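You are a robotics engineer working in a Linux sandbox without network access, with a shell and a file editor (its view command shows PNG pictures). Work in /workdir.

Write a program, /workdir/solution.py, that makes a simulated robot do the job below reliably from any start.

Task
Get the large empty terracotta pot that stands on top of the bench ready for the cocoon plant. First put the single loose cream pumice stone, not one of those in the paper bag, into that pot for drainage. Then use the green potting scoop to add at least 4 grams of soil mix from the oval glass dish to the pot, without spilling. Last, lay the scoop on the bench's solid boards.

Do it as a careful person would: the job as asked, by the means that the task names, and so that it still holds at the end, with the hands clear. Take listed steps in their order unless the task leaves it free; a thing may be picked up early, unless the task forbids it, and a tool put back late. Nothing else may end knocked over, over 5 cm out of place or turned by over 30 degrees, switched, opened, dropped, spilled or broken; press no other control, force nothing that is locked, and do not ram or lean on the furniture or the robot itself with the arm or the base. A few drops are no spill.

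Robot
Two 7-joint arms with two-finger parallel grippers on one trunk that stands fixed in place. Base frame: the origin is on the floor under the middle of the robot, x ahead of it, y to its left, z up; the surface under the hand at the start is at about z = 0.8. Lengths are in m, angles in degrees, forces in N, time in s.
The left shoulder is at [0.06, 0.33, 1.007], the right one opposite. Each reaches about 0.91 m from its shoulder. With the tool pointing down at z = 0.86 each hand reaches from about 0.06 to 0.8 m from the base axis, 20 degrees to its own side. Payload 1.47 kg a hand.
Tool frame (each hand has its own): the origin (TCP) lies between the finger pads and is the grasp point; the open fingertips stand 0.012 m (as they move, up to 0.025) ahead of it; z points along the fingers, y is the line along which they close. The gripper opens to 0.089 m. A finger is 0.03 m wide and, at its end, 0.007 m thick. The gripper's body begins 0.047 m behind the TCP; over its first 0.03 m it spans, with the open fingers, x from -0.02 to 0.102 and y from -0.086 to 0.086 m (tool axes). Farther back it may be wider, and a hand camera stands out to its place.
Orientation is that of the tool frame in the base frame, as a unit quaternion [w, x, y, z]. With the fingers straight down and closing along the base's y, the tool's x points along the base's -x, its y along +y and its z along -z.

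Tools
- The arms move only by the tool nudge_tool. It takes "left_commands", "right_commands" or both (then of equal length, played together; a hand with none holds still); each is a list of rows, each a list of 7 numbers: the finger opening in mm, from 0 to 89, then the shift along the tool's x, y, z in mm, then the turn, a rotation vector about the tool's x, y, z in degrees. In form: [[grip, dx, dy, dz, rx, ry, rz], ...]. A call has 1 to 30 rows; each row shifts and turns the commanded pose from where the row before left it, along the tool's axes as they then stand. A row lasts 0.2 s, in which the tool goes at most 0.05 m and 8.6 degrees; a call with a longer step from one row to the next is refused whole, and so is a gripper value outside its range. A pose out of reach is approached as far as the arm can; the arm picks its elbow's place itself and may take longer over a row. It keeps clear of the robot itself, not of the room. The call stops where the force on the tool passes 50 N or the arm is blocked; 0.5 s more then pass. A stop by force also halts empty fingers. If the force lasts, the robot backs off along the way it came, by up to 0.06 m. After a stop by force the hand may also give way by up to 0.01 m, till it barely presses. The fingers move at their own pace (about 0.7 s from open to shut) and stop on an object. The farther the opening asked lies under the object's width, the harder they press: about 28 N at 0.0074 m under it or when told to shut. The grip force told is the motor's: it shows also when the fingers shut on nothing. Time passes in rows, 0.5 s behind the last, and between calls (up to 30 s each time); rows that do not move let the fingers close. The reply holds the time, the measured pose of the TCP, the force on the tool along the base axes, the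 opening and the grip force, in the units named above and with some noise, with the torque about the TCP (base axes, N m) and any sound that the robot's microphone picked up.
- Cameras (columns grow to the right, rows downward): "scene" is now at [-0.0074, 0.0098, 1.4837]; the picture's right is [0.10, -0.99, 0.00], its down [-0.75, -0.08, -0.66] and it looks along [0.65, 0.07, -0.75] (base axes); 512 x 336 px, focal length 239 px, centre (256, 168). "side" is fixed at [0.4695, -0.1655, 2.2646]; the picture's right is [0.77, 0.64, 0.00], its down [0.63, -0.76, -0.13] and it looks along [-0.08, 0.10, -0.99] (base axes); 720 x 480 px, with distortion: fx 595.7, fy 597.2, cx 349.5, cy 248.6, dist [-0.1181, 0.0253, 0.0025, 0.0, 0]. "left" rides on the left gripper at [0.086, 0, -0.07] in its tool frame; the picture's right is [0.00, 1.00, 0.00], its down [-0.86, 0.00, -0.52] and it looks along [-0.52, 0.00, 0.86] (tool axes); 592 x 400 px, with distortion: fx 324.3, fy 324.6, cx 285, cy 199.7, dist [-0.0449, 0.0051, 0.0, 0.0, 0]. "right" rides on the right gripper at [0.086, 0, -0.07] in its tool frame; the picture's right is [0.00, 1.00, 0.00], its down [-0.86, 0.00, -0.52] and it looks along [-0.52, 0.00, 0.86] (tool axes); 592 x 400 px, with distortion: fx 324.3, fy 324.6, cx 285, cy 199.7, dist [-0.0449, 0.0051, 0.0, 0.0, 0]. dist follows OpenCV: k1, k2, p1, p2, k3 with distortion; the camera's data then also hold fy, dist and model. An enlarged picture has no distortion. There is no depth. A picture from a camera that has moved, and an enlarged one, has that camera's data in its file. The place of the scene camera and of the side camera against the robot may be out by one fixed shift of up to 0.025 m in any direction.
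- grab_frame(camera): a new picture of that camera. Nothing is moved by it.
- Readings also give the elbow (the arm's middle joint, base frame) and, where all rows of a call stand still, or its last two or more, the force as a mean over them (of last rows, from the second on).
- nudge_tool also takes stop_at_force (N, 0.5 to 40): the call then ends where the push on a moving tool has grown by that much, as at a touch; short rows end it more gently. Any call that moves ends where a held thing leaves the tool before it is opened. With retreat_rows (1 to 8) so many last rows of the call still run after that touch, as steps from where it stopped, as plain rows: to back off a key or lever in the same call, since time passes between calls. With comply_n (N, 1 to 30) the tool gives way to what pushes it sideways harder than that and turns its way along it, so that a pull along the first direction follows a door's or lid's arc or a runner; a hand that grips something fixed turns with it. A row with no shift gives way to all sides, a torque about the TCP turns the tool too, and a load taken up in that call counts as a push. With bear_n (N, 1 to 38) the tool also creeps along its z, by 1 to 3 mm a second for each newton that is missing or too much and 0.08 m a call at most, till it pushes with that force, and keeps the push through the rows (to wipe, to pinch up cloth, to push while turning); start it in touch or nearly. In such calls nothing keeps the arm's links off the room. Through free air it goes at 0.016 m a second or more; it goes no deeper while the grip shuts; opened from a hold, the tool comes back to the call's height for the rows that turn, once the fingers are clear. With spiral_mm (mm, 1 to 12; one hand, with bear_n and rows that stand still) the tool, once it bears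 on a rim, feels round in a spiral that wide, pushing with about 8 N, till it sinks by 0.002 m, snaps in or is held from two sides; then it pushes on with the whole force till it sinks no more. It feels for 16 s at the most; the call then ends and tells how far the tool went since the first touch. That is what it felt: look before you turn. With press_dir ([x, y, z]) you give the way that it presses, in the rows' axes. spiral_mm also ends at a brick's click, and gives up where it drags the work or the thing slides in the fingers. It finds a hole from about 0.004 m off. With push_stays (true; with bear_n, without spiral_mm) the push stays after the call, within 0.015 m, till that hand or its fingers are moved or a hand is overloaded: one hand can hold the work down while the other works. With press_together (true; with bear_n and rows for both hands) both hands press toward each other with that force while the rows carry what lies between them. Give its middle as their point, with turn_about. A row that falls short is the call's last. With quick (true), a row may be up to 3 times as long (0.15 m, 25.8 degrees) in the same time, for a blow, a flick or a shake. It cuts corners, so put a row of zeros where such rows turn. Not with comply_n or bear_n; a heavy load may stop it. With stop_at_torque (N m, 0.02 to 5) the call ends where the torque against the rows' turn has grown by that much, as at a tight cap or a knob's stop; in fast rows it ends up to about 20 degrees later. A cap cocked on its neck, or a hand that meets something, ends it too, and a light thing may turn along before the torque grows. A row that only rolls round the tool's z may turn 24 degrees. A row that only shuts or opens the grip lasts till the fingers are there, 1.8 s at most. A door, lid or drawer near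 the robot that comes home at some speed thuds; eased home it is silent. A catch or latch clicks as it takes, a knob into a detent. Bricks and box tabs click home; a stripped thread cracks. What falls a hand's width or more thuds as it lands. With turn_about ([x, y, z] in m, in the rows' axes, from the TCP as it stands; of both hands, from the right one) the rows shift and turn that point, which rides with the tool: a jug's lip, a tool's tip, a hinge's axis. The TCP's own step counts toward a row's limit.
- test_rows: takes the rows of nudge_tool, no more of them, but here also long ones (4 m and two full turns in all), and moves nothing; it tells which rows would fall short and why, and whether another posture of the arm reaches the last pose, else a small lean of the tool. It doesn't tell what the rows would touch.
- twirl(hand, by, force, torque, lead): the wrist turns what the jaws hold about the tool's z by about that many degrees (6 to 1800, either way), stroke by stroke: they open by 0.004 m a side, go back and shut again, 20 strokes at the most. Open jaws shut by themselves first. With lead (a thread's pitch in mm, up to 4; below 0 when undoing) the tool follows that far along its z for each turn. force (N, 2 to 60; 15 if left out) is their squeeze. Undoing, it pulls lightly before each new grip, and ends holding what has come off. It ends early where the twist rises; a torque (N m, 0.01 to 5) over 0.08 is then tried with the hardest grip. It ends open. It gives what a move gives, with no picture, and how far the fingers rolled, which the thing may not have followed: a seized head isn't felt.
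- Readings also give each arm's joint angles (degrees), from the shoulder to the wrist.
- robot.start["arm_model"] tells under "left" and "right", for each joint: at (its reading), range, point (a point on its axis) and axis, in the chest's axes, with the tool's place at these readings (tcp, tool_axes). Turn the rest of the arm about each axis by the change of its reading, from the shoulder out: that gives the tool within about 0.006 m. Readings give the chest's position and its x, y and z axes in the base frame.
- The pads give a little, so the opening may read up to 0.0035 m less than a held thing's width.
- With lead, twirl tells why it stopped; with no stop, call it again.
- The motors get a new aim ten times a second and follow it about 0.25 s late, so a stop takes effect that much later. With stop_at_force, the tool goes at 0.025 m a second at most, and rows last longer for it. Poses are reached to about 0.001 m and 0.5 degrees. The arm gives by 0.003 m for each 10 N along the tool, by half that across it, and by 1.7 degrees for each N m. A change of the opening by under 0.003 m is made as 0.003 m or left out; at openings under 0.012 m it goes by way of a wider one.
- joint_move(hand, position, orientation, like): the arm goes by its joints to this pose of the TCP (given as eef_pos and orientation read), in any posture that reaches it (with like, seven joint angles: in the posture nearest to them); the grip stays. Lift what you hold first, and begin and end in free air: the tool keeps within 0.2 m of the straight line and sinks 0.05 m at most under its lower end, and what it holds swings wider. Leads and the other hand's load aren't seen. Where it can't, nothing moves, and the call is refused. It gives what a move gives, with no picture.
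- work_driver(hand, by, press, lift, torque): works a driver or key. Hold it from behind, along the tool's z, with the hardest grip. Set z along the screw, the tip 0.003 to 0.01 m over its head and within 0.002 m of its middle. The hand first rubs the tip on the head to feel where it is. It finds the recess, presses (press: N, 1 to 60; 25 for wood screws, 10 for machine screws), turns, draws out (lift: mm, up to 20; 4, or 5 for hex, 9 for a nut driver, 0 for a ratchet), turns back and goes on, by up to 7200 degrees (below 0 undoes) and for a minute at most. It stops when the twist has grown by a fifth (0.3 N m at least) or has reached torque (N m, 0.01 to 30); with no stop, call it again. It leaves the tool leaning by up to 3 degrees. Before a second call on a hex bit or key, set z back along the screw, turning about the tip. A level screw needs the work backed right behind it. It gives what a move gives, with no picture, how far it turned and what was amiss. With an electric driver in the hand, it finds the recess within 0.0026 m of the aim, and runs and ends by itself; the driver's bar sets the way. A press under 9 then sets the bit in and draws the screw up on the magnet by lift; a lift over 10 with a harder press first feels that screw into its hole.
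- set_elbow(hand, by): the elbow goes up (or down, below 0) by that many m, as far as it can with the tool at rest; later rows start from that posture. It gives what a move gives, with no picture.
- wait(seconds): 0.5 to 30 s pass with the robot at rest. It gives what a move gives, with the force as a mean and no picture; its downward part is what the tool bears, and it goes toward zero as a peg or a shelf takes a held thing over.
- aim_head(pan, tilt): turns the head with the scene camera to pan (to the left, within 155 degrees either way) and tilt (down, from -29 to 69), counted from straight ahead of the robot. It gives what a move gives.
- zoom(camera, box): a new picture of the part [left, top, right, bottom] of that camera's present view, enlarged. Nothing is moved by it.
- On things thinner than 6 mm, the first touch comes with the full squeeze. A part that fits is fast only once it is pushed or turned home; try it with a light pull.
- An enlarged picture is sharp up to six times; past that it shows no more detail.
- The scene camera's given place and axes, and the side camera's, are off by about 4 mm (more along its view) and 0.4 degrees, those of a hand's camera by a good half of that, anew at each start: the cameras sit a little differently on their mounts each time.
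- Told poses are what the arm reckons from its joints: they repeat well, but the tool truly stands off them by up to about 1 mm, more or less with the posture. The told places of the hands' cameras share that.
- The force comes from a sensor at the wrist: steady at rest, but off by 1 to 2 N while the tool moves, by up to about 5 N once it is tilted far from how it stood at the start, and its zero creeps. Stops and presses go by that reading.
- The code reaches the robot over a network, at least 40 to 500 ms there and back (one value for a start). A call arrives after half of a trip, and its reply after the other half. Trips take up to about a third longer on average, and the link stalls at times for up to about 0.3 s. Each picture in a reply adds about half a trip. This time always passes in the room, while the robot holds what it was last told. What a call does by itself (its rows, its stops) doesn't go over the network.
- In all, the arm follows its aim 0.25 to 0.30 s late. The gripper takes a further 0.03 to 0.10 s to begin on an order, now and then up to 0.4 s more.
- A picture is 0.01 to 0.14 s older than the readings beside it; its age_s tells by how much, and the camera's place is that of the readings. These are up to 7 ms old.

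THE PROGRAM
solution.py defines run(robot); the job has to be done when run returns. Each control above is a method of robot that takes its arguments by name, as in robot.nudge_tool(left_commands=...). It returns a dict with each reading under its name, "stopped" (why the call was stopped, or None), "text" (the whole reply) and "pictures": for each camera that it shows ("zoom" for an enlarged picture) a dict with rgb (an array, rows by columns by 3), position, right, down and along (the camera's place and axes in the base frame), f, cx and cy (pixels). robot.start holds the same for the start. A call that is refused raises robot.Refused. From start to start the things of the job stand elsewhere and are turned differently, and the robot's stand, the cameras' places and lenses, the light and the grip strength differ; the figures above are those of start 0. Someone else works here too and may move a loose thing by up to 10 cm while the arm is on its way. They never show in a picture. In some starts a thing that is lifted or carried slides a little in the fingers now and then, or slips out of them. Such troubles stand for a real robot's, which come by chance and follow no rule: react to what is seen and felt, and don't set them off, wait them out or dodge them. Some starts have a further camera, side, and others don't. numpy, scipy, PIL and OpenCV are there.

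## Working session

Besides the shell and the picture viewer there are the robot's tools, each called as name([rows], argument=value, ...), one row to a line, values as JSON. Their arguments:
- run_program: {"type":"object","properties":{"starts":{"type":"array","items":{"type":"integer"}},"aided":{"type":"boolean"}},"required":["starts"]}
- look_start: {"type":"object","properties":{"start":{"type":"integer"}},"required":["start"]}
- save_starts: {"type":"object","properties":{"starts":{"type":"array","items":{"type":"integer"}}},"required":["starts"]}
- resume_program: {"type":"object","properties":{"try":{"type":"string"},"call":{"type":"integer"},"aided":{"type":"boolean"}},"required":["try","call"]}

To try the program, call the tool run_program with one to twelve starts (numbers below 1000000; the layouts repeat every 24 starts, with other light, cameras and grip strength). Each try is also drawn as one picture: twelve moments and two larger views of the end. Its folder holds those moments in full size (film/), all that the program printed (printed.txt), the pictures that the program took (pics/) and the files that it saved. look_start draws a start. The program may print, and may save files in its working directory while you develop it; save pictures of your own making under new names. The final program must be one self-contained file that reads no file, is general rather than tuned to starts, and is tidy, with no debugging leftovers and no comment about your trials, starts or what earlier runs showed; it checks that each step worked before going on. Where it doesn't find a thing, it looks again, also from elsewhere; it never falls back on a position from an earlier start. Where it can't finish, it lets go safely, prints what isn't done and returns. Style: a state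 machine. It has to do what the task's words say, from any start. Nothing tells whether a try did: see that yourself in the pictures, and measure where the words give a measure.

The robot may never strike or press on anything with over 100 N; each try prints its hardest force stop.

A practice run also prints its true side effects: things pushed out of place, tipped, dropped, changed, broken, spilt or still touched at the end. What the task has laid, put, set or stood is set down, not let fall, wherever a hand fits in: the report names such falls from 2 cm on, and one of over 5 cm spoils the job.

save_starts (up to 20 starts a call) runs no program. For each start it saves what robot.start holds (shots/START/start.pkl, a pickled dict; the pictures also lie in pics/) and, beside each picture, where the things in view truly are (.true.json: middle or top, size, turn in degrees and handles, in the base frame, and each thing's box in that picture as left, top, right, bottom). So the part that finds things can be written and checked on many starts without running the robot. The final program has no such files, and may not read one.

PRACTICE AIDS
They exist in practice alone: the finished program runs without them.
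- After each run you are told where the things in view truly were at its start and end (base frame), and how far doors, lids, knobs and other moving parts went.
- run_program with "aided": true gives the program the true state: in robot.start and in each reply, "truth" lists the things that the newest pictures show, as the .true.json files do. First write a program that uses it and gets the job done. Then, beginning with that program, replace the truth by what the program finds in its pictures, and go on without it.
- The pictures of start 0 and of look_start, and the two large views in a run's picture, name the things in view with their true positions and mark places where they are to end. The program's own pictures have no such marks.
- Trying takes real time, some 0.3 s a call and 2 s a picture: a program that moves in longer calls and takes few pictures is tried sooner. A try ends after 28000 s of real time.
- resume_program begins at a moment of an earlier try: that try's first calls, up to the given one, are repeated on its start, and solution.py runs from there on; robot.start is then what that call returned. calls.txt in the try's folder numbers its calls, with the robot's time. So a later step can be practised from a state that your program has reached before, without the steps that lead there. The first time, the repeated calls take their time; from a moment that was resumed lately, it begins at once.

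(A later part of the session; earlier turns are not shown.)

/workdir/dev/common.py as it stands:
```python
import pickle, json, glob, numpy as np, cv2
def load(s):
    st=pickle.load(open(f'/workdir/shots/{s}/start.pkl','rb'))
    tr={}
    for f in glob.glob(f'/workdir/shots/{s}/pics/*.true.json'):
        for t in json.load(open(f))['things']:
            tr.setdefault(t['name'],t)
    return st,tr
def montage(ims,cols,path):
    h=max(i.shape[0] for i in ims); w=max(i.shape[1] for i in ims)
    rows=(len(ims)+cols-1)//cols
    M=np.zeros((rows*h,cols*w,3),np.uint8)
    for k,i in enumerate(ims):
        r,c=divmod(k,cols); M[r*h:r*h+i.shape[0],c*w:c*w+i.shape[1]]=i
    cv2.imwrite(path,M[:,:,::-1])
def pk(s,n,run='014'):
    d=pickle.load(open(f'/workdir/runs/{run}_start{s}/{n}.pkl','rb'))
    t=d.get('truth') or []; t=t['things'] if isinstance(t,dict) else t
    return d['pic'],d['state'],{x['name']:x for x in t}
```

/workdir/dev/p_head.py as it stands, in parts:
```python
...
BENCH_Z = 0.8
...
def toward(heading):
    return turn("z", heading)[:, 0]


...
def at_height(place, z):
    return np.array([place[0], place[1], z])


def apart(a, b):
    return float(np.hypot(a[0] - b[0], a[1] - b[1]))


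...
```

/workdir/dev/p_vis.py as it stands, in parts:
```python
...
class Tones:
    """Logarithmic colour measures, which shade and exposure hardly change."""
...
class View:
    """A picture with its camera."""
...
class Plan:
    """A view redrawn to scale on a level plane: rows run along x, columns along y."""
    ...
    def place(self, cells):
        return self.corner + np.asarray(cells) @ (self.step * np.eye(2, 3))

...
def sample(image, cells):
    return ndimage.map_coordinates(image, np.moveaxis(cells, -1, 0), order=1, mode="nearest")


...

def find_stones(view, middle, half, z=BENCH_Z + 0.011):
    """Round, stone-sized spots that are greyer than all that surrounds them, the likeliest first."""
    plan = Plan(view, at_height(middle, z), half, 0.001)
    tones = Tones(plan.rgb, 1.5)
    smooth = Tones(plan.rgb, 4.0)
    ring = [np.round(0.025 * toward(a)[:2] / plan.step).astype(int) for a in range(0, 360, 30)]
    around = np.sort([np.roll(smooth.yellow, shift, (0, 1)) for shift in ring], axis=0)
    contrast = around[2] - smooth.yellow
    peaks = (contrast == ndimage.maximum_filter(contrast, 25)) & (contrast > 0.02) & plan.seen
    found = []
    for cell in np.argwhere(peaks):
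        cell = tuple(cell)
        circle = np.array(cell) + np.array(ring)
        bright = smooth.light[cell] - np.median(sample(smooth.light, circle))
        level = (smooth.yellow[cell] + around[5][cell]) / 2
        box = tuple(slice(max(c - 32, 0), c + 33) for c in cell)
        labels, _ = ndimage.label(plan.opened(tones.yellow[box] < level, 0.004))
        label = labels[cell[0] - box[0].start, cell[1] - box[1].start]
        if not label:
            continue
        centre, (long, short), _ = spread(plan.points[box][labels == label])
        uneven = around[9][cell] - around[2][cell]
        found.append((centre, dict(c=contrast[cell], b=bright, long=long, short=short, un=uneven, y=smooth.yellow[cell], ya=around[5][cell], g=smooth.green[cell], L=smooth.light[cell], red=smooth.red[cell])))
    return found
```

```bash
cd /workdir/dev; python - <<'EOF'
s=open('p_vis.py').read()
i=s.index('def find_stones')
s=s[:i]+'''def find_stones(view, middle, half, z=BENCH_Z + 0.011):
    """Stone-sized spots that are greyer than their surroundings and have a sharp edge all round."""
    plan = Plan(view, at_height(middle, z), half, 0.001)
    tones, smooth = Tones(plan.rgb, 1.0), Tones(plan.rgb, 4.0)
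    spokes = np.array([toward(a)[:2] for a in range(0, 360, 15)])
    around = np.sort([np.roll(smooth.yellow, tuple((25 * s).astype(int)), (0, 1)) for s in spokes[::2]], axis=0)
    greyer = around[3] - smooth.yellow
    radii = np.arange(4, 42)
    found = []
    for cell in np.argwhere((greyer == ndimage.maximum_filter(greyer, 21)) & (greyer > 0.025) & plan.seen):
        contrast = greyer[tuple(cell)]
        for _ in range(3):
            web = cell + spokes[:, None] * radii[:, None]
            light, yellow = sample(tones.light, web), sample(tones.yellow, web)
            edges = np.abs(np.gradient(light, axis=1)) + 2 * np.gradient(yellow, axis=1)
            rim = edges[:, 4:18]
            reach = ndimage.median_filter(radii[4 + rim.argmax(1)], 3, mode="wrap")
            cell = cell + 2 * (spokes * reach[:, None]).mean(0)
        sharp = np.percentile(rim.max(1), 25)
        busy = np.median(edges[:, 24:].max(1))
        core = np.median(edges[:, :3].max(1))
        widths = reach[:12] + reach[12:]
        bright = np.median(light[:, :4]) - np.median(light[:, 24:])
        grey = np.median(yellow[:, 20:]) - np.percentile(yellow[:, :5], 80)
        found.append((plan.place(cell), dict(sc=sharp/(busy+.004),c=contrast,grey=grey,sharp=sharp,busy=busy,core=core,b=bright,wmin=widths.min(),wmax=widths.max(),y=np.median(yellow[:,:4]))))
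    return found
'''
open('p_vis.py','w').write(s)
EOF
cat > t6.py <<'EOF'
from common import *
exec(open('p_head.py').read()+open('p_vis.py').read())
import time
def go(tag,pic,T,mid,half):
    v=View(pic); c=np.array(T['pumice stone']['centre']); t=time.time()
    F=find_stones(v,mid,half); F.sort(key=lambda f:-f[1]['sc']); hit=[f for f in F if apart(f[0],c)<(0.04 if 'scene' in tag else 0.012)]
    fm=lambda f:' '.join('%s=%.3g'%(k,round(x,3)) for k,x in f[1].items())
    print(tag,*(np.round((hit[0][0]-c)[:2]*1000),fm(hit[0])) if hit else [None])
    for f in F:
        if apart(f[0],c)>.04 and f[1]['sc']>1.2 and f[1]['grey']>0.02 and f[1]['b']>-.3 and f[1]['y']<.45: print('     ',f[0][:2].round(2),fm(f))
for n in ('scenez','lsurvey','stone0'):
  for s in range(96,108):
    T=pk(s,'stone0')[2]
    go('%d %s'%(s,n),pk(s,n)[0],T,*(((.45,.3),(.25,.4)) if n!='stone0' else (T['pumice stone']['centre'],.15)))
EOF
python t6.py
```

```text
96 scenez [10.  5.] sc=3.29 c=0.067 grey=0.07 sharp=0.051 busy=0.011 core=0.011 b=0.055 wmin=21 wmax=27 y=0.038
      [0.59 0.05] sc=6.45 c=0.19 grey=0.155 sharp=0.073 busy=0.007 core=0.071 b=0.143 wmin=16 wmax=33 y=-0.047
      [0.65 0.69] sc=3.2 c=0.091 grey=0.123 sharp=0.079 busy=0.021 core=0.028 b=0.484 wmin=16 wmax=35 y=-0
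      [0.59 0.59] sc=2.07 c=0.047 grey=0.071 sharp=0.048 busy=0.019 core=0.027 b=-0.088 wmin=20 wmax=38 y=0.05
      [0.45 0.26] sc=1.61 c=0.09 grey=0.105 sharp=0.042 busy=0.022 core=0.008 b=-0.045 wmin=22 wmax=36 y=0.004
      [0.33 0.19] sc=1.6 c=0.141 grey=0.086 sharp=0.068 busy=0.039 core=0.065 b=-0.003 wmin=16 wmax=25 y=-0.017
      [0.59 0.71] sc=1.56 c=0.026 grey=0.021 sharp=0.016 busy=0.006 core=0.006 b=-0.038 wmin=20 wmax=36 y=0.121
      [0.31 0.08] sc=1.51 c=0.105 grey=0.041 sharp=0.056 busy=0.033 core=0.075 b=-0.032 wmin=16 wmax=33 y=0.009
      [0.69 0.65] sc=1.36 c=0.074 grey=0.083 sharp=0.037 busy=0.023 core=0.035 b=0.449 wmin=16 wmax=31 y=0.034
      [0.33 0.2 ] sc=1.26 c=0.135 grey=0.05 sharp=0.064 busy=0.047 core=0.029 b=-0.051 wmin=19 wmax=35 y=0.033
      [0.38 0.22] sc=1.24 c=0.074 grey=0.021 sharp=0.148 busy=0.116 core=0.053 b=0.252 wmin=26 wmax=39 y=0.074
97 scenez [7. 1.] sc=4.72 c=0.053 grey=0.057 sharp=0.08 busy=0.013 core=0.014 b=0.061 wmin=21 wmax=35 y=0.083
      [0.6  0.04] sc=6.1 c=0.196 grey=0.158 sharp=0.101 busy=0.013 core=0.076 b=0.157 wmin=16 wmax=33 y=-0.013
      [0.59 0.59] sc=2.85 c=0.076 grey=0.102 sharp=0.081 busy=0.025 core=0.035 b=-0.038 wmin=17 wmax=34 y=0.065
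      [0.59 0.71] sc=1.93 c=0.029 grey=0.028 sharp=0.029 busy=0.011 core=0.009 b=-0.013 wmin=22 wmax=36 y=0.152
      [0.34 0.15] sc=1.51 c=0.211 grey=0.055 sharp=0.384 busy=0.249 core=0.121 b=-0.009 wmin=27 wmax=36 y=0.184
      [0.69 0.65] sc=1.39 c=0.103 grey=0.101 sharp=0.056 busy=0.036 core=0.022 b=0.294 wmin=18 wmax=31 y=0.061
      [0.65 0.69] sc=1.34 c=0.111 grey=0.112 sharp=0.048 busy=0.032 core=0.056 b=0.513 wmin=16 wmax=31 y=0.017
      [0.5  0.13] sc=1.24 c=0.082 grey=0.118 sharp=0.056 busy=0.041 core=0.007 b=0.005 wmin=25 wmax=41 y=0.03
98 scenez [ 7. -8.] sc=5.53 c=0.067 grey=0.073 sharp=0.075 busy=0.01 core=0.007 b=0.12 wmin=22 wmax=26 y=0.099
      [0.62 0.18] sc=10.6 c=0.255 grey=0.079 sharp=0.141 busy=0.009 core=-0.062 b=-0.2 wmin=20 wmax=34 y=0.01
      [ 0.64 -0.02] sc=5.35 c=0.195 grey=0.156 sharp=0.072 busy=0.01 core=0.059 b=0.175 wmin=16 wmax=38 y=0.018
      [0.21 0.47] sc=4.01 c=0.194 grey=0.249 sharp=0.168 busy=0.038 core=0.004 b=0.307 wmin=20 wmax=32 y=-0.041
      [0.63 0.54] sc=3.77 c=0.072 grey=0.119 sharp=0.079 busy=0.017 core=0.036 b=0.012 wmin=19 wmax=38 y=0.063
      [0.57 0.7 ] sc=3.53 c=0.03 grey=0.02 sharp=0.239 busy=0.064 core=0.103 b=-0.289 wmin=20 wmax=33 y=-0.002
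      [0.68 0.58] sc=3.23 c=0.033 grey=0.036 sharp=0.096 busy=0.026 core=0.037 b=0.232 wmin=19 wmax=36 y=0.06
      [0.36 0.01] sc=2.5 c=0.116 grey=0.095 sharp=0.103 busy=0.037 core=0.039 b=0 wmin=17 wmax=38 y=0.061
      [0.39 0.14] sc=1.97 c=0.156 grey=0.088 sharp=0.102 busy=0.048 core=0.056 b=-0.032 wmin=18 wmax=34 y=0.065
      [0.36 0.06] sc=1.82 c=0.118 grey=0.08 sharp=0.092 busy=0.047 core=0.047 b=0.102 wmin=16 wmax=41 y=0.056
      [0.25 0.31] sc=1.76 c=0.03 grey=0.02 sharp=0.026 busy=0.011 core=0.008 b=0.019 wmin=19 wmax=30 y=0.205
      [0.44 0.19] sc=1.65 c=0.118 grey=0.079 sharp=0.053 busy=0.028 core=0.021 b=-0.074 wmin=21 wmax=32 y=0.097
      [0.36 0.02] sc=1.43 c=0.121 grey=0.093 sharp=0.11 busy=0.072 core=0.044 b=0.089 wmin=18 wmax=38 y=0.061
      [0.36 0.05] sc=1.42 c=0.115 grey=0.086 sharp=0.076 busy=0.05 core=0.048 b=0.065 wmin=17 wmax=38 y=0.058
      [0.24 0.53] sc=1.4 c=0.182 grey=0.052 sharp=0.035 busy=0.021 core=0.026 b=0.051 wmin=16 wmax=35 y=0.075
      [0.66 0.58] sc=1.24 c=0.034 grey=0.053 sharp=0.09 busy=0.068 core=0.027 b=0.279 wmin=23 wmax=34 y=0.059
99 scenez [ 7. 27.] sc=4.49 c=0.154 grey=0.163 sharp=0.079 busy=0.014 core=0.002 b=0.087 wmin=23 wmax=40 y=0
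      [0.64 0.06] sc=7.55 c=0.184 grey=0.155 sharp=0.089 busy=0.008 core=0.056 b=0.105 wmin=16 wmax=36 y=0.008
      [0.24 0.57] sc=6.91 c=0.184 grey=0.18 sharp=0.083 busy=0.008 core=0.097 b=0.804 wmin=16 wmax=32 y=-0.002
      [ 0.58 -0.01] sc=4.81 c=0.14 grey=0.121 sharp=0.06 busy=0.008 core=0.057 b=0.113 wmin=16 wmax=39 y=0.004
      [0.64 0.61] sc=3.27 c=0.063 grey=0.095 sharp=0.069 busy=0.017 core=0.018 b=-0.064 wmin=17 wmax=38 y=0.078
      [0.25 0.38] sc=2.51 c=0.031 grey=0.029 sharp=0.027 busy=0.007 core=0.007 b=0.095 wmin=21 wmax=34 y=0.188
      [0.37 0.05] sc=2.17 c=0.114 grey=0.084 sharp=0.107 busy=0.045 core=0.05 b=0.129 wmin=18 wmax=41 y=0.054
      [0.36 0.1 ] sc=1.94 c=0.107 grey=0.092 sharp=0.077 busy=0.036 core=0.027 b=0.103 wmin=17 wmax=36 y=0.058
      [0.37 0.06] sc=1.62 c=0.103 grey=0.079 sharp=0.085 busy=0.048 core=0.038 b=0.042 wmin=18 wmax=31 y=0.07
      [0.32 0.6 ] sc=1.5 c=0.025 grey=0.029 sharp=0.012 busy=0.004 core=0.014 b=0.015 wmin=17 wmax=26 y=0.076
      [0.36 0.14] sc=1.27 c=0.102 grey=0.072 sharp=0.064 busy=0.047 core=0.04 b=0.111 wmin=16 wmax=30 y=0.057
      [0.32 0.48] sc=1.26 c=0.061 grey=0.067 sharp=0.014 busy=0.007 core=0.006 b=0.035 wmin=23 wmax=34 y=0.056
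      [0.43 0.27] sc=1.24 c=0.115 grey=0.087 sharp=0.039 busy=0.028 core=0.011 b=-0.026 wmin=27 wmax=33 y=0.073
      [0.4  0.44] sc=1.24 c=0.031 grey=0.022 sharp=0.011 busy=0.005 core=0.011 b=0.039 wmin=17 wmax=36 y=0.13
100 scenez [-7.  3.] sc=4.58 c=0.081 grey=0.078 sharp=0.072 busy=0.012 core=0.016 b=0.111 wmin=20 wmax=37 y=0.02
      [0.63 0.04] sc=7.22 c=0.199 grey=0.158 sharp=0.1 busy=0.01 core=0.072 b=0.096 wmin=16 wmax=35 y=-0.063
      [0.62 0.58] sc=3.26 c=0.078 grey=0.108 sharp=0.086 busy=0.022 core=0.02 b=-0.011 wmin=17 wmax=37 y=0.003
      [0.32 0.08] sc=2.13 c=0.138 grey=0.031 sharp=0.123 busy=0.054 core=0.043 b=0.202 wmin=18 wmax=35 y=-0.017
      [0.31 0.12] sc=1.46 c=0.166 grey=0.035 sharp=0.08 busy=0.051 core=0.112 b=-0.094 wmin=17 wmax=36 y=-0.036
      [0.37 0.29] sc=1.45 c=0.11 grey=0.084 sharp=0.068 busy=0.043 core=0.045 b=-0.062 wmin=26 wmax=34 y=0.008
      [0.52 0.13] sc=1.31 c=0.06 grey=0.101 sharp=0.066 busy=0.046 core=0.006 b=0.013 wmin=22 wmax=35 y=-0.009
101 scenez [-12.   1.] sc=3.75 c=0.063 grey=0.058 sharp=0.052 busy=0.01 core=0.012 b=0.092 wmin=24 wmax=35 y=0.089
      [0.57 0.04] sc=7.52 c=0.197 grey=0.165 sharp=0.099 busy=0.009 core=0.072 b=0.142 wmin=16 wmax=35 y=-0.015
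      [0.63 0.68] sc=4.26 c=0.117 grey=0.166 sharp=0.147 busy=0.031 core=0.009 b=0.525 wmin=19 wmax=36 y=0.011
      [0.57 0.49] sc=3.22 c=0.044 grey=0.044 sharp=0.096 busy=0.026 core=0.009 b=-0.033 wmin=26 wmax=33 y=0.173
      [0.57 0.59] sc=2.19 c=0.053 grey=0.082 sharp=0.075 busy=0.03 core=0.035 b=-0.063 wmin=16 wmax=38 y=0.088
      [0.57 0.71] sc=2.09 c=0.034 grey=0.027 sharp=0.024 busy=0.008 core=0.01 b=0.003 wmin=17 wmax=34 y=0.154
      [0.7  0.66] sc=2.08 c=0.064 grey=0.056 sharp=0.183 busy=0.084 core=0.002 b=0.519 wmin=33 wmax=40 y=0.103
      [0.29 0.18] sc=1.44 c=0.176 grey=0.034 sharp=0.353 busy=0.241 core=0.126 b=0.046 wmin=26 wmax=33 y=0.187
      [0.29 0.18] sc=1.32 c=0.176 grey=0.026 sharp=0.36 busy=0.269 core=0.091 b=0.045 wmin=28 wmax=33 y=0.213
      [0.32 0.27] sc=1.25 c=0.092 grey=0.082 sharp=0.053 busy=0.039 core=0.027 b=-0.205 wmin=22 wmax=37 y=0.063
      [0.25 0.46] sc=1.25 c=0.031 grey=0.038 sharp=0.011 busy=0.005 core=0.004 b=0.041 wmin=25 wmax=33 y=0.116
      [0.29 0.26] sc=1.23 c=0.1 grey=0.029 sharp=0.054 busy=0.04 core=0.008 b=-0.11 wmin=20 wmax=39 y=0.094
      [0.44 0.17] sc=1.22 c=0.117 grey=0.148 sharp=0.064 busy=0.049 core=0.014 b=0.004 wmin=24 wmax=34 y=0.025
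      [0.44 0.11] sc=1.21 c=0.102 grey=0.153 sharp=0.076 busy=0.059 core=0.009 b=-0.001 wmin=20 wmax=37 y=0.03
102 scenez [ 3. 14.] sc=3.99 c=0.089 grey=0.082 sharp=0.067 busy=0.013 core=0.008 b=0.086 wmin=24 wmax=29 y=0.033
      [0.64 0.05] sc=5.93 c=0.2 grey=0.172 sharp=0.089 busy=0.011 core=0.064 b=0.155 wmin=16 wmax=36 y=-0.049
      [0.31 0.04] sc=2.91 c=0.176 grey=0.066 sharp=0.138 busy=0.044 core=0.165 b=0.149 wmin=16 wmax=32 y=0.011
      [0.63 0.6 ] sc=2.69 c=0.086 grey=0.132 sharp=0.079 busy=0.025 core=0.027 b=0.03 wmin=17 wmax=37 y=-0.001
      [0.29 0.19] sc=1.37 c=0.167 grey=0.057 sharp=0.111 busy=0.077 core=0.034 b=-0.083 wmin=23 wmax=34 y=0.034
      [0.5  0.11] sc=1.32 c=0.084 grey=0.169 sharp=0.053 busy=0.036 core=0.008 b=-0.008 wmin=30 wmax=38 y=-0.031
      [0.33 0.26] sc=1.3 c=0.119 grey=0.089 sharp=0.048 busy=0.033 core=0.014 b=-0.052 wmin=27 wmax=34 y=0.037
103 scenez [-17.   5.] sc=3.85 c=0.082 grey=0.07 sharp=0.055 busy=0.01 core=0.015 b=0.13 wmin=24 wmax=36 y=0.092
      [0.61 0.09] sc=6.88 c=0.204 grey=0.166 sharp=0.102 busy=0.011 core=0.077 b=0.147 wmin=16 wmax=34 y=0.019
      [0.56 0.03] sc=5.06 c=0.168 grey=0.115 sharp=0.073 busy=0.011 core=0.091 b=0.12 wmin=16 wmax=28 y=0.028
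      [0.61 0.64] sc=2.5 c=0.085 grey=0.117 sharp=0.061 busy=0.02 core=0.028 b=-0.035 wmin=17 wmax=37 y=0.08
      [0.34 0.13] sc=1.88 c=0.12 grey=0.085 sharp=0.085 busy=0.041 core=0.038 b=0.108 wmin=17 wmax=30 y=0.08
      [0.35 0.23] sc=1.86 c=0.167 grey=0.022 sharp=0.114 busy=0.057 core=0.061 b=-0.018 wmin=21 wmax=39 y=0.082
      [0.48 0.31] sc=1.79 c=0.084 grey=0.105 sharp=0.044 busy=0.021 core=0.004 b=-0.045 wmin=19 wmax=34 y=0.072
      [0.35 0.09] sc=1.7 c=0.118 grey=0.093 sharp=0.096 busy=0.053 core=0.049 b=0.13 wmin=17 wmax=35 y=0.077
      [0.35 0.1 ] sc=1.57 c=0.112 grey=0.075 sharp=0.081 busy=0.048 core=0.038 b=0.107 wmin=20 wmax=29 y=0.09
      [0.38 0.21] sc=1.34 c=0.207 grey=0.101 sharp=0.192 busy=0.14 core=0.215 b=0.075 wmin=17 wmax=39 y=0.175
      [0.34 0.16] sc=1.23 c=0.122 grey=0.046 sharp=0.082 busy=0.063 core=0.049 b=0.156 wmin=17 wmax=36 y=0.083
      [0.53 0.51] sc=1.21 c=0.032 grey=0.03 sharp=0.014 busy=0.008 core=0.005 b=0.05 wmin=25 wmax=39 y=0.154
104 scenez [13. 15.] sc=2.73 c=0.086 grey=0.098 sharp=0.069 busy=0.021 core=0.017 b=0.155 wmin=22 wmax=27 y=0.019
      [0.59 0.31] sc=8.98 c=0.79 grey=0.707 sharp=0.232 busy=0.022 core=0.302 b=-0.258 wmin=16 wmax=31 y=-1.13
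      [0.59 0.05] sc=5.72 c=0.187 grey=0.154 sharp=0.095 busy=0.013 core=0.076 b=0.145 wmin=16 wmax=34 y=-0.073
      [ 0.54 -0.02] sc=3.71 c=0.154 grey=0.152 sharp=0.064 busy=0.013 core=0.04 b=0.163 wmin=16 wmax=38 y=-0.078
      [0.59 0.6 ] sc=2.36 c=0.056 grey=0.087 sharp=0.072 busy=0.026 core=0.034 b=-0.036 wmin=16 wmax=37 y=0.004
      [0.68 0.66] sc=1.49 c=0.081 grey=0.103 sharp=0.063 busy=0.038 core=0.018 b=0.235 wmin=19 wmax=32 y=-0
105 scenez [6. 5.] sc=3.36 c=0.094 grey=0.089 sharp=0.072 busy=0.017 core=0.007 b=0.13 wmin=19 wmax=27 y=0.152
      [0.59 0.05] sc=8.52 c=0.206 grey=0.161 sharp=0.104 busy=0.008 core=0.102 b=0.158 wmin=16 wmax=33 y=0.057
      [0.58 0.59] sc=4.31 c=0.087 grey=0.134 sharp=0.094 busy=0.018 core=0.027 b=0.014 wmin=17 wmax=39 y=0.104
      [0.58 0.7 ] sc=1.56 c=0.03 grey=0.02 sharp=0.033 busy=0.017 core=0.042 b=-0.048 wmin=20 wmax=27 y=0.237
      [0.35 0.29] sc=1.38 c=0.05 grey=0.086 sharp=0.037 busy=0.023 core=0.008 b=-0.036 wmin=22 wmax=39 y=0.096
      [0.64 0.68] sc=1.35 c=0.109 grey=0.077 sharp=0.045 busy=0.029 core=0.037 b=0.785 wmin=17 wmax=35 y=0.069
      [0.27 0.25] sc=1.34 c=0.116 grey=0.049 sharp=0.05 busy=0.033 core=0.009 b=-0.091 wmin=21 wmax=36 y=0.185
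106 scenez [ 6. -4.] sc=5.43 c=0.099 grey=0.101 sharp=0.089 busy=0.012 core=0.01 b=0.209 wmin=23 wmax=40 y=0.003
      [ 0.59 -0.02] sc=6.97 c=0.183 grey=0.161 sharp=0.1 busy=0.01 core=0.063 b=0.191 wmin=17 wmax=35 y=-0.075
      [0.58 0.54] sc=3.52 c=0.054 grey=0.069 sharp=0.09 busy=0.022 core=0.028 b=-0.011 wmin=19 wmax=36 y=0.015
      [0.31 0.01] sc=1.6 c=0.095 grey=0.042 sharp=0.069 busy=0.039 core=0.081 b=0.012 wmin=17 wmax=36 y=-0.009
      [0.68 0.58] sc=1.52 c=0.081 grey=0.128 sharp=0.07 busy=0.042 core=0.011 b=0.346 wmin=22 wmax=41 y=-0.017
      [0.45 0.2 ] sc=1.36 c=0.104 grey=0.105 sharp=0.03 busy=0.018 core=0.009 b=-0.058 wmin=19 wmax=34 y=-0.027
107 scenez [10.  4.] sc=4.21 c=0.058 grey=0.063 sharp=0.066 busy=0.012 core=0.009 b=0.177 wmin=22 wmax=35 y=0.067
      [ 0.59 -0.  ] sc=5.95 c=0.184 grey=0.146 sharp=0.065 busy=0.007 core=0.088 b=0.12 wmin=16 wmax=32 y=-0.003
      [0.59 0.55] sc=2.82 c=0.054 grey=0.101 sharp=0.066 busy=0.019 core=0.04 b=0.021 wmin=17 wmax=42 y=0.053
      [0.2  0.65] sc=1.81 c=0.153 grey=0.047 sharp=0.021 busy=0.007 core=0.042 b=-0.288 wmin=16 wmax=24 y=0.002
      [0.34 0.19] sc=1.78 c=0.079 grey=0.044 sharp=0.049 busy=0.023 core=0.016 b=-0.155 wmin=18 wmax=27 y=0.078
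      [0.3  0.18] sc=1.51 c=0.087 grey=0.035 sharp=0.041 busy=0.023 core=0.017 b=-0.142 wmin=19 wmax=38 y=0.096
      [0.68 0.59] sc=1.43 c=0.046 grey=0.087 sharp=0.039 busy=0.024 core=0.02 b=0.015 wmin=18 wmax=34 y=0.047
96 lsurvey [-7. -1.] sc=2.85 c=0.063 grey=0.064 sharp=0.045 busy=0.012 core=0.009 b=0.048 wmin=23 wmax=30 y=0.051
      [0.58 0.04] sc=7.77 c=0.176 grey=0.115 sharp=0.097 busy=0.008 core=0.111 b=0.113 wmin=16 wmax=35 y=-0.03
      [0.57 0.63] sc=5.42 c=0.119 grey=0.097 sharp=0.092 busy=0.013 core=0.087 b=0.27 wmin=16 wmax=33 y=0.002
      [0.45 0.19] sc=2.61 c=0.155 grey=0.103 sharp=0.1 busy=0.034 core=0.102 b=0.351 wmin=16 wmax=39 y=0.036
      [0.4  0.23] sc=2.35 c=0.164 grey=0.117 sharp=0.073 busy=0.027 core=0.108 b=0.161 wmin=16 wmax=32 y=-0.027
      [0.3  0.08] sc=1.81 c=0.196 grey=0.073 sharp=0.137 busy=0.071 core=0.121 b=0.13 wmin=19 wmax=34 y=0.201
      [ 0.47 -0.01] sc=1.79 c=0.114 grey=0.085 sharp=0.03 busy=0.013 core=0.013 b=0.034 wmin=19 wmax=35 y=0.041
      [0.48 0.03] sc=1.66 c=0.123 grey=0.077 sharp=0.054 busy=0.029 core=0.02 b=0.088 wmin=23 wmax=33 y=0.038
      [0.33 0.01] sc=1.33 c=0.283 grey=0.2 sharp=0.183 busy=0.134 core=0.101 b=0.244 wmin=17 wmax=32 y=0.111
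      [0.34 0.22] sc=1.3 c=0.123 grey=0.066 sharp=0.047 busy=0.032 core=0.045 b=0.013 wmin=25 wmax=35 y=0.04
97 lsurvey [2. 2.] sc=2.74 c=0.051 grey=0.055 sharp=0.055 busy=0.016 core=0.015 b=0.043 wmin=23 wmax=29 y=0.05
      [0.59 0.05] sc=8.14 c=0.184 grey=0.105 sharp=0.092 busy=0.007 core=0.136 b=0.087 wmin=16 wmax=32 y=-0.041
      [0.58 0.63] sc=5.15 c=0.131 grey=0.111 sharp=0.088 busy=0.013 core=0.089 b=0.289 wmin=16 wmax=36 y=-0.016
      [0.23 0.1 ] sc=1.96 c=0.104 grey=0.104 sharp=0.085 busy=0.039 core=0.048 b=0.256 wmin=24 wmax=34 y=-0.106
      [0.46 0.15] sc=1.3 c=0.143 grey=0.03 sharp=0.054 busy=0.037 core=0.041 b=-0.102 wmin=24 wmax=32 y=0.044
      [0.31 0.23] sc=1.27 c=0.109 grey=0.052 sharp=0.056 busy=0.04 core=0.034 b=0.057 wmin=26 wmax=39 y=0.045
      [0.32 0.02] sc=1.25 c=0.276 grey=0.177 sharp=0.25 busy=0.196 core=0.14 b=0.07 wmin=18 wmax=29 y=0.116
98 lsurvey [-3.  2.] sc=2.17 c=0.053 grey=0.035 sharp=0.033 busy=0.011 core=0.019 b=-0.076 wmin=25 wmax=30 y=0.122
      [0.27 0.23] sc=2.16 c=0.098 grey=0.113 sharp=0.098 busy=0.041 core=0.091 b=-0.132 wmin=18 wmax=40 y=-0.004
      [0.27 0.38] sc=2.03 c=0.081 grey=0.148 sharp=0.053 busy=0.022 core=0.015 b=0.239 wmin=21 wmax=36 y=-0.037
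      [0.27 0.34] sc=1.87 c=0.097 grey=0.152 sharp=0.053 busy=0.024 core=0.019 b=0.137 wmin=21 wmax=41 y=-0.037
< truncated lines 137-191 >
...wmax=34 y=0.046
      [0.27 0.14] sc=1.69 c=0.142 grey=0.133 sharp=0.148 busy=0.084 core=0.049 b=0.324 wmin=21 wmax=34 y=0.036
      [0.27 0.25] sc=1.55 c=0.13 grey=0.134 sharp=0.058 busy=0.033 core=0.007 b=0.74 wmin=20 wmax=38 y=0.048
      [ 0.27 -0.01] sc=1.41 c=0.104 grey=0.116 sharp=0.039 busy=0.024 core=0.011 b=0.022 wmin=20 wmax=40 y=0.049
      [0.27 0.27] sc=1.41 c=0.104 grey=0.15 sharp=0.033 busy=0.02 core=0.01 b=0.331 wmin=19 wmax=38 y=0.048
      [0.33 0.17] sc=1.38 c=0.189 grey=0.158 sharp=0.21 busy=0.148 core=0.08 b=-0.062 wmin=22 wmax=30 y=0.261
      [0.34 0.26] sc=1.24 c=0.123 grey=0.079 sharp=0.046 busy=0.033 core=0.037 b=-0.015 wmin=23 wmax=34 y=0.146
      [0.48 0.18] sc=1.21 c=0.201 grey=0.071 sharp=0.086 busy=0.068 core=0.171 b=0.051 wmin=16 wmax=28 y=0.085
101 lsurvey [ 1. -5.] sc=2.91 c=0.048 grey=0.043 sharp=0.048 busy=0.013 core=0.012 b=0.058 wmin=23 wmax=27 y=0.097
      [0.59 0.04] sc=6.68 c=0.175 grey=0.093 sharp=0.097 busy=0.01 core=0.114 b=0.101 wmin=16 wmax=31 y=0.016
      [0.22 0.18] sc=4.84 c=0.141 grey=0.046 sharp=0.137 busy=0.024 core=0.048 b=0.278 wmin=22 wmax=33 y=-0.052
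      [ 0.22 -0.05] sc=3.33 c=0.115 grey=0.081 sharp=0.09 busy=0.023 core=0.041 b=0.067 wmin=21 wmax=33 y=-0.079
      [0.58 0.62] sc=3.08 c=0.142 grey=0.121 sharp=0.093 busy=0.026 core=0.112 b=0.275 wmin=16 wmax=30 y=0.032
      [0.22 0.71] sc=2.1 c=0.067 grey=0.079 sharp=0.048 busy=0.019 core=0.011 b=1.37 wmin=20 wmax=35 y=-0.012
      [0.61 0.61] sc=1.71 c=0.062 grey=0.088 sharp=0.104 busy=0.057 core=0.022 b=0.336 wmin=17 wmax=38 y=0.07
      [0.42 0.08] sc=1.71 c=0.147 grey=0.058 sharp=0.066 busy=0.035 core=0.094 b=-0.112 wmin=16 wmax=33 y=0.046
      [ 0.38 -0.01] sc=1.51 c=0.118 grey=0.104 sharp=0.041 busy=0.023 core=0.01 b=0.003 wmin=22 wmax=39 y=0.07
      [ 0.25 -0.07] sc=1.51 c=0.043 grey=0.033 sharp=0.036 busy=0.02 core=0.016 b=0.086 wmin=19 wmax=31 y=0.061
      [0.4  0.03] sc=1.49 c=0.126 grey=0.115 sharp=0.053 busy=0.031 core=0.028 b=0.056 wmin=22 wmax=38 y=0.049
      [0.59 0.69] sc=1.42 c=0.037 grey=0.023 sharp=0.032 busy=0.018 core=0.019 b=0.268 wmin=19 wmax=28 y=0.161
102 lsurvey [ 2. -0.] sc=6.08 c=0.064 grey=0.058 sharp=0.062 busy=0.006 core=0.008 b=-0.025 wmin=24 wmax=28 y=0.123
      [0.27 0.22] sc=3.35 c=0.138 grey=0.122 sharp=0.104 busy=0.027 core=0.079 b=0.02 wmin=16 wmax=34 y=-0.052
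      [0.35 0.24] sc=2.92 c=0.137 grey=0.04 sharp=0.068 busy=0.019 core=0.087 b=0.092 wmin=16 wmax=30 y=0.046
      [0.27 0.39] sc=2.84 c=0.04 grey=0.087 sharp=0.054 busy=0.015 core=0.008 b=0.24 wmin=22 wmax=38 y=0.005
      [0.27 0.25] sc=2.44 c=0.081 grey=0.107 sharp=0.061 busy=0.021 core=0.011 b=0.378 wmin=22 wmax=41 y=-0.008
      [0.27 0.28] sc=1.85 c=0.074 grey=0.124 sharp=0.034 busy=0.014 core=0.009 b=0.14 wmin=22 wmax=42 y=-0.013
      [ 0.27 -0.08] sc=1.75 c=0.083 grey=0.097 sharp=0.03 busy=0.013 core=0.016 b=0.06 wmin=19 wmax=37 y=0.014
      [0.47 0.08] sc=1.69 c=0.206 grey=0.111 sharp=0.063 busy=0.033 core=0.119 b=-0.123 wmin=16 wmax=27 y=0.013
      [0.47 0.05] sc=1.63 c=0.203 grey=0.109 sharp=0.065 busy=0.036 core=0.045 b=0.082 wmin=21 wmax=29 y=0.03
      [0.33 0.01] sc=1.6 c=0.286 grey=0.228 sharp=0.189 busy=0.114 core=0.099 b=0.236 wmin=17 wmax=30 y=0.185
      [0.43 0.18] sc=1.51 c=0.146 grey=0.11 sharp=0.082 busy=0.05 core=0.07 b=0.193 wmin=17 wmax=37 y=0.085
      [ 0.27 -0.05] sc=1.35 c=0.088 grey=0.123 sharp=0.03 busy=0.018 core=0.013 b=0.151 wmin=21 wmax=39 y=-0.021
      [0.27 0.34] sc=1.27 c=0.074 grey=0.143 sharp=0.032 busy=0.021 core=0.011 b=0.162 wmin=22 wmax=39 y=-0.021
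      [0.34 0.07] sc=1.26 c=0.082 grey=0.03 sharp=0.115 busy=0.087 core=0.102 b=0.431 wmin=23 wmax=38 y=0.443
      [0.27 0.68] sc=1.21 c=0.085 grey=0.104 sharp=0.023 busy=0.015 core=0.012 b=0.012 wmin=22 wmax=29 y=-0.02
103 lsurvey [-3. -1.] sc=2.77 c=0.058 grey=0.019 sharp=0.048 busy=0.013 core=0.01 b=0.02 wmin=25 wmax=29 y=0.166
      [0.58 0.03] sc=3.51 c=0.168 grey=0.121 sharp=0.07 busy=0.016 core=0.103 b=0.125 wmin=16 wmax=34 y=0.067
      [0.27 0.37] sc=2.05 c=0.117 grey=0.178 sharp=0.057 busy=0.024 core=0.016 b=0.13 wmin=20 wmax=36 y=0.02
      [0.27 0.25] sc=1.76 c=0.115 grey=0.154 sharp=0.079 busy=0.041 core=0.013 b=0.483 wmin=21 wmax=39 y=0.046
      [ 0.27 -0.  ] sc=1.75 c=0.122 grey=0.145 sharp=0.05 busy=0.024 core=0.015 b=0.01 wmin=19 wmax=41 y=0.05
      [ 0.27 -0.  ] sc=1.72 c=0.122 grey=0.147 sharp=0.048 busy=0.024 core=0.016 b=0.011 wmin=19 wmax=42 y=0.051
      [0.53 0.09] sc=1.7 c=0.165 grey=0.107 sharp=0.084 busy=0.045 core=0.064 b=-0.115 wmin=19 wmax=33 y=0.114
      [ 0.27 -0.06] sc=1.65 c=0.12 grey=0.145 sharp=0.048 busy=0.025 core=0.015 b=-0.012 wmin=19 wmax=32 y=0.055
      [0.27 0.06] sc=1.65 c=0.112 grey=0.149 sharp=0.054 busy=0.029 core=0.02 b=0.014 wmin=19 wmax=36 y=0.053
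      [0.52 0.05] sc=1.52 c=0.136 grey=0.145 sharp=0.057 busy=0.034 core=0.028 b=-0.047 wmin=19 wmax=35 y=0.13
      [0.27 0.31] sc=1.39 c=0.106 grey=0.162 sharp=0.041 busy=0.026 core=0.011 b=0.102 wmin=20 wmax=33 y=0.04
      [0.27 0.24] sc=1.36 c=0.11 grey=0.135 sharp=0.079 busy=0.054 core=0.077 b=0.604 wmin=19 wmax=34 y=0.055
      [0.27 0.43] sc=1.35 c=0.108 grey=0.173 sharp=0.036 busy=0.023 core=0.018 b=0.106 wmin=21 wmax=37 y=0.021
      [0.5  0.27] sc=1.25 c=0.192 grey=0.038 sharp=0.041 busy=0.029 core=0.077 b=-0.122 wmin=19 wmax=32 y=0.076
      [ 0.27 -0.03] sc=1.25 c=0.112 grey=0.134 sharp=0.039 busy=0.028 core=0.016 b=-0.001 wmin=19 wmax=38 y=0.055
      [ 0.38 -0.03] sc=1.24 c=0.027 grey=0.039 sharp=0.022 busy=0.014 core=0.012 b=-0.005 wmin=21 wmax=30 y=0.151
      [0.27 0.04] sc=1.22 c=0.126 grey=0.147 sharp=0.044 busy=0.032 core=0.012 b=0.004 wmin=19 wmax=37 y=0.059
      [0.27 0.33] sc=1.2 c=0.108 grey=0.159 sharp=0.04 busy=0.029 core=0.01 b=0.115 wmin=20 wmax=36 y=0.038
      [0.27 0.63] sc=1.2 c=0.073 grey=0.129 sharp=0.024 busy=0.016 core=0.018 b=-0.007 wmin=18 wmax=34 y=0.038
104 lsurvey [ 2. -1.] sc=4.33 c=0.065 grey=0.082 sharp=0.066 busy=0.011 core=0.012 b=0.026 wmin=23 wmax=27 y=0.001
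      [0.58 0.05] sc=9.36 c=0.173 grey=0.106 sharp=0.101 busy=0.007 core=0.122 b=0.112 wmin=16 wmax=34 y=-0.066
      [0.58 0.62] sc=4.67 c=0.102 grey=0.098 sharp=0.076 busy=0.012 core=0.071 b=0.31 wmin=16 wmax=35 y=-0.034
      [0.22 0.71] sc=3.72 c=0.093 grey=0.067 sharp=0.071 busy=0.015 core=0.009 b=1.4 wmin=24 wmax=39 y=-0.117
      [0.41 0.24] sc=2.6 c=0.174 grey=0.036 sharp=0.127 busy=0.045 core=0.058 b=0.049 wmin=17 wmax=36 y=-0.065
      [0.39 0.25] sc=2.11 c=0.179 grey=0.079 sharp=0.072 busy=0.03 core=0.1 b=0.045 wmin=16 wmax=31 y=-0.091
      [0.46 0.06] sc=1.39 c=0.133 grey=0.065 sharp=0.07 busy=0.047 core=0.013 b=0.008 wmin=17 wmax=40 y=0.022
      [0.32 0.18] sc=1.28 c=0.217 grey=0.059 sharp=0.224 busy=0.171 core=0.119 b=0.349 wmin=17 wmax=35 y=0.3
105 lsurvey [ 3. -3.] sc=3.51 c=0.089 grey=0.087 sharp=0.067 busy=0.015 core=0.01 b=0.059 wmin=25 wmax=32 y=0.135
      [0.59 0.04] sc=6.37 c=0.183 grey=0.111 sharp=0.088 busy=0.01 core=0.094 b=0.112 wmin=16 wmax=34 y=0.064
      [0.58 0.62] sc=3.56 c=0.145 grey=0.112 sharp=0.086 busy=0.02 core=0.075 b=0.323 wmin=16 wmax=35 y=0.07
      [0.58 0.59] sc=2.94 c=0.065 grey=0.097 sharp=0.071 busy=0.02 core=0.039 b=0.108 wmin=20 wmax=36 y=0.129
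      [0.41 0.14] sc=1.95 c=0.102 grey=0.082 sharp=0.087 busy=0.041 core=0.038 b=0.301 wmin=18 wmax=37 y=0.126
      [0.41 0.1 ] sc=1.87 c=0.147 grey=0.052 sharp=0.089 busy=0.044 core=0.1 b=0.119 wmin=16 wmax=30 y=0.084
      [0.41 0.07] sc=1.6 c=0.207 grey=0.027 sharp=0.088 busy=0.051 core=0.081 b=0.02 wmin=24 wmax=30 y=0.1
      [ 0.39 -0.  ] sc=1.56 c=0.177 grey=0.156 sharp=0.046 busy=0.026 core=0.01 b=-0.052 wmin=24 wmax=36 y=0.066
      [0.41 0.04] sc=1.51 c=0.157 grey=0.057 sharp=0.064 busy=0.039 core=0.051 b=-0.054 wmin=18 wmax=36 y=0.076
      [0.35 0.24] sc=1.48 c=0.126 grey=0.084 sharp=0.069 busy=0.042 core=0.038 b=0.181 wmin=19 wmax=31 y=0.117
      [0.32 0.25] sc=1.3 c=0.163 grey=0.039 sharp=0.061 busy=0.043 core=0.097 b=-0.057 wmin=16 wmax=34 y=0.064
      [0.39 0.2 ] sc=1.23 c=0.115 grey=0.094 sharp=0.067 busy=0.051 core=0.026 b=0.185 wmin=22 wmax=36 y=0.117
      [ 0.22 -0.05] sc=1.2 c=0.058 grey=0.041 sharp=0.038 busy=0.027 core=0.046 b=-0.236 wmin=22 wmax=37 y=0.005
106 lsurvey [ 1. -1.] sc=6.89 c=0.079 grey=0.065 sharp=0.087 busy=0.009 core=0.012 b=0.114 wmin=24 wmax=28 y=0.037
      [0.22 0.71] sc=5.59 c=0.042 grey=0.039 sharp=0.057 busy=0.006 core=0.048 b=1.33 wmin=16 wmax=32 y=-0.051
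      [0.58 0.57] sc=5.48 c=0.101 grey=0.092 sharp=0.077 busy=0.01 core=0.084 b=0.247 wmin=16 wmax=26 y=0.01
      [0.6  0.55] sc=2.85 c=0.078 grey=0.088 sharp=0.108 busy=0.034 core=0.065 b=0.289 wmin=16 wmax=31 y=0.01
      [0.46 0.12] sc=2.66 c=0.141 grey=0.094 sharp=0.119 busy=0.041 core=0.044 b=0.27 wmin=16 wmax=37 y=0.057
      [0.42 0.17] sc=2 c=0.114 grey=0.083 sharp=0.11 busy=0.051 core=0.06 b=0.185 wmin=16 wmax=32 y=0.022
      [0.48 0.06] sc=1.68 c=0.142 grey=0.026 sharp=0.058 busy=0.03 core=0.138 b=-0.017 wmin=16 wmax=34 y=0.002
      [0.62 0.55] sc=1.41 c=0.06 grey=0.031 sharp=0.063 busy=0.041 core=0.024 b=0.179 wmin=24 wmax=37 y=0.033
      [ 0.34 -0.05] sc=1.27 c=0.275 grey=0.192 sharp=0.228 busy=0.176 core=0.158 b=0.193 wmin=17 wmax=31 y=0.109
107 lsurvey [-3.  0.] sc=6.61 c=0.059 grey=0.055 sharp=0.076 busy=0.008 core=0.018 b=0.145 wmin=24 wmax=27 y=0.134
      [0.22 0.71] sc=4.08 c=0.065 grey=0.08 sharp=0.06 busy=0.011 core=0.026 b=1.34 wmin=17 wmax=33 y=0.024
      [0.48 0.09] sc=2.45 c=0.173 grey=0.066 sharp=0.135 busy=0.051 core=0.072 b=-0.074 wmin=18 wmax=31 y=0.114
      [0.49 0.04] sc=2.26 c=0.138 grey=0.129 sharp=0.041 busy=0.014 core=0.016 b=-0.039 wmin=19 wmax=40 y=0.08
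      [0.49 0.07] sc=2.14 c=0.13 grey=0.074 sharp=0.058 busy=0.023 core=0.05 b=-0.058 wmin=17 wmax=36 y=0.085
      [ 0.22 -0.04] sc=1.91 c=0.164 grey=0.063 sharp=0.042 busy=0.018 core=0.039 b=0.073 wmin=19 wmax=28 y=-0.035
      [0.35 0.17] sc=1.87 c=0.151 grey=0.112 sharp=0.088 busy=0.043 core=0.05 b=0.134 wmin=17 wmax=30 y=0.087
      [ 0.47 -0.  ] sc=1.32 c=0.13 grey=0.14 sharp=0.051 busy=0.035 core=0.008 b=-0.026 wmin=28 wmax=35 y=0.098
      [0.39 0.16] sc=1.21 c=0.135 grey=0.144 sharp=0.103 busy=0.081 core=0.045 b=0.215 wmin=26 wmax=31 y=0.074
96 stone0 [0. 1.] sc=5.06 c=0.062 grey=0.071 sharp=0.064 busy=0.009 core=0.008 b=0.022 wmin=23 wmax=36 y=0.051
      [0.35 0.23] sc=2.29 c=0.145 grey=0.147 sharp=0.049 busy=0.018 core=0.021 b=-0.073 wmin=20 wmax=31 y=-0.042
      [0.39 0.23] sc=1.66 c=0.194 grey=0.08 sharp=0.034 busy=0.017 core=0.037 b=-0.219 wmin=19 wmax=37 y=-0.094
97 stone0 [ 3. -1.] sc=3.66 c=0.052 grey=0.055 sharp=0.066 busy=0.014 core=0.013 b=0.001 wmin=21 wmax=36 y=0.045
      [0.23 0.16] sc=6.79 c=0.064 grey=0.041 sharp=0.107 busy=0.012 core=0.043 b=0.321 wmin=16 wmax=34 y=-0.165
      [0.4  0.24] sc=2.06 c=0.188 grey=0.056 sharp=0.107 busy=0.048 core=0.043 b=0.137 wmin=16 wmax=29 y=-0.069
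      [0.42 0.22] sc=1.94 c=0.191 grey=0.111 sharp=0.094 busy=0.044 core=0.075 b=0.241 wmin=16 wmax=39 y=-0.052
      [0.23 0.27] sc=1.59 c=0.165 grey=0.159 sharp=0.037 busy=0.02 core=0.025 b=-0.113 wmin=19 wmax=35 y=-0.093
      [0.35 0.26] sc=1.52 c=0.149 grey=0.045 sharp=0.102 busy=0.063 core=0.032 b=0.011 wmin=20 wmax=34 y=-0.022
      [0.22 0.34] sc=1.34 c=0.064 grey=0.083 sharp=0.022 busy=0.012 core=0.011 b=-0.202 wmin=23 wmax=38 y=-0.098
98 stone0 [-1. -0.] sc=3.41 c=0.055 grey=0.054 sharp=0.049 busy=0.01 core=0.01 b=0.015 wmin=24 wmax=38 y=0.106
      [0.4  0.18] sc=2.52 c=0.132 grey=0.073 sharp=0.071 busy=0.024 core=0.022 b=0 wmin=19 wmax=36 y=0.053
      [0.27 0.28] sc=2.36 c=0.17 grey=0.141 sharp=0.071 busy=0.026 core=0.066 b=0.245 wmin=17 wmax=31 y=-0.038
      [0.27 0.22] sc=1.57 c=0.168 grey=0.072 sharp=0.061 busy=0.035 core=0.038 b=0.131 wmin=19 wmax=30 y=-0.041
99 stone0 [1. 1.] sc=8.1 c=0.099 grey=0.052 sharp=0.089 busy=0.007 core=0.016 b=-0.001 wmin=26 wmax=31 y=0.137
      [0.63 0.61] sc=3.65 c=0.049 grey=0.099 sharp=0.106 busy=0.025 core=0.031 b=0.107 wmin=24 wmax=36 y=0.126
      [0.64 0.65] sc=3.6 c=0.152 grey=0.17 sharp=0.107 busy=0.026 core=0.011 b=0.275 wmin=18 wmax=36 y=0.051
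100 stone0 [1. 1.] sc=9.29 c=0.079 grey=0.042 sharp=0.107 busy=0.008 core=0.009 b=-0.01 wmin=25 wmax=28 y=0.17
      [0.64 0.5 ] sc=8.67 c=0.034 grey=0.111 sharp=0.151 busy=0.013 core=0.007 b=0.205 wmin=19 wmax=33 y=0.252
      [0.47 0.21] sc=1.29 c=0.064 grey=0.022 sharp=0.047 busy=0.033 core=-0.004 b=0.062 wmin=25 wmax=34 y=0.228
101 stone0 [ 0. -4.] sc=5.32 c=0.046 grey=0.04 sharp=0.075 busy=0.01 core=0.008 b=-0.011 wmin=24 wmax=28 y=0.1
      [0.22 0.19] sc=2.43 c=0.046 grey=0.05 sharp=0.075 busy=0.027 core=0.183 b=0.399 wmin=16 wmax=32 y=-0.061
      [0.33 0.26] sc=1.24 c=0.142 grey=0.053 sharp=0.064 busy=0.047 core=0.024 b=0.015 wmin=24 wmax=39 y=0.044
102 stone0 [2. 0.] sc=7.25 c=0.057 grey=0.058 sharp=0.083 busy=0.008 core=0.007 b=-0.049 wmin=24 wmax=29 y=0.115
      [0.42 0.2 ] sc=2.07 c=0.042 grey=0.066 sharp=0.052 busy=0.021 core=0.049 b=-0.012 wmin=16 wmax=25 y=0.125
      [0.34 0.24] sc=1.5 c=0.124 grey=0.048 sharp=0.059 busy=0.035 core=0.065 b=0.051 wmin=16 wmax=32 y=0.064
      [0.54 0.38] sc=1.25 c=0.029 grey=0.03 sharp=0.012 busy=0.006 core=0.01 b=0.072 wmin=20 wmax=30 y=0.147
103 stone0 [-3.  1.] sc=4.69 c=0.059 grey=0.017 sharp=0.083 busy=0.014 core=0.012 b=-0.033 wmin=24 wmax=28 y=0.176
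      [0.27 0.34] sc=2.38 c=0.168 grey=0.163 sharp=0.104 busy=0.04 core=0.046 b=0.238 wmin=16 wmax=23 y=0.018
      [0.27 0.37] sc=2.3 c=0.161 grey=0.155 sharp=0.094 busy=0.037 core=0.044 b=0.246 wmin=16 wmax=39 y=0.022
      [0.27 0.28] sc=2 c=0.156 grey=0.056 sharp=0.065 busy=0.028 core=0.014 b=1.36 wmin=21 wmax=33 y=0.051
      [0.27 0.4 ] sc=2 c=0.147 grey=0.148 sharp=0.07 busy=0.031 core=0.058 b=0.185 wmin=16 wmax=39 y=0.02
      [0.26 0.43] sc=1.68 c=0.025 grey=0.149 sharp=0.033 busy=0.016 core=0.006 b=0.012 wmin=24 wmax=31 y=0.035
      [0.27 0.32] sc=1.57 c=0.166 grey=0.15 sharp=0.073 busy=0.043 core=0.034 b=0.109 wmin=16 wmax=31 y=0.039
104 stone0 [ 0. -2.] sc=3.63 c=0.065 grey=0.082 sharp=0.057 busy=0.012 core=0.009 b=-0.021 wmin=23 wmax=29 y=0
      [0.59 0.57] sc=4.46 c=0.033 grey=0.024 sharp=0.089 busy=0.016 core=0.083 b=-0.219 wmin=16 wmax=30 y=0.044
105 stone0 [ 1. -1.] sc=7.31 c=0.097 grey=0.092 sharp=0.118 busy=0.012 core=0.009 b=0.068 wmin=24 wmax=30 y=0.134
106 stone0 [-0. -2.] sc=8.49 c=0.069 grey=0.05 sharp=0.094 busy=0.007 core=0.01 b=-0.037 wmin=26 wmax=29 y=0.053
      [0.58 0.55] sc=1.79 c=0.047 grey=0.05 sharp=0.055 busy=0.027 core=0.037 b=0.055 wmin=23 wmax=38 y=0.075
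      [0.38 0.33] sc=1.38 c=0.041 grey=0.021 sharp=0.012 busy=0.005 core=0.007 b=0.023 wmin=17 wmax=32 y=0.072
107 stone0 [-2.  1.] sc=7.23 c=0.043 grey=0.048 sharp=0.091 busy=0.009 core=0.014 b=-0.044 wmin=27 wmax=29 y=0.144
      [0.47 0.12] sc=1.89 c=0.134 grey=0.073 sharp=0.076 busy=0.036 core=0.049 b=0.142 wmin=26 wmax=41 y=0.11
```

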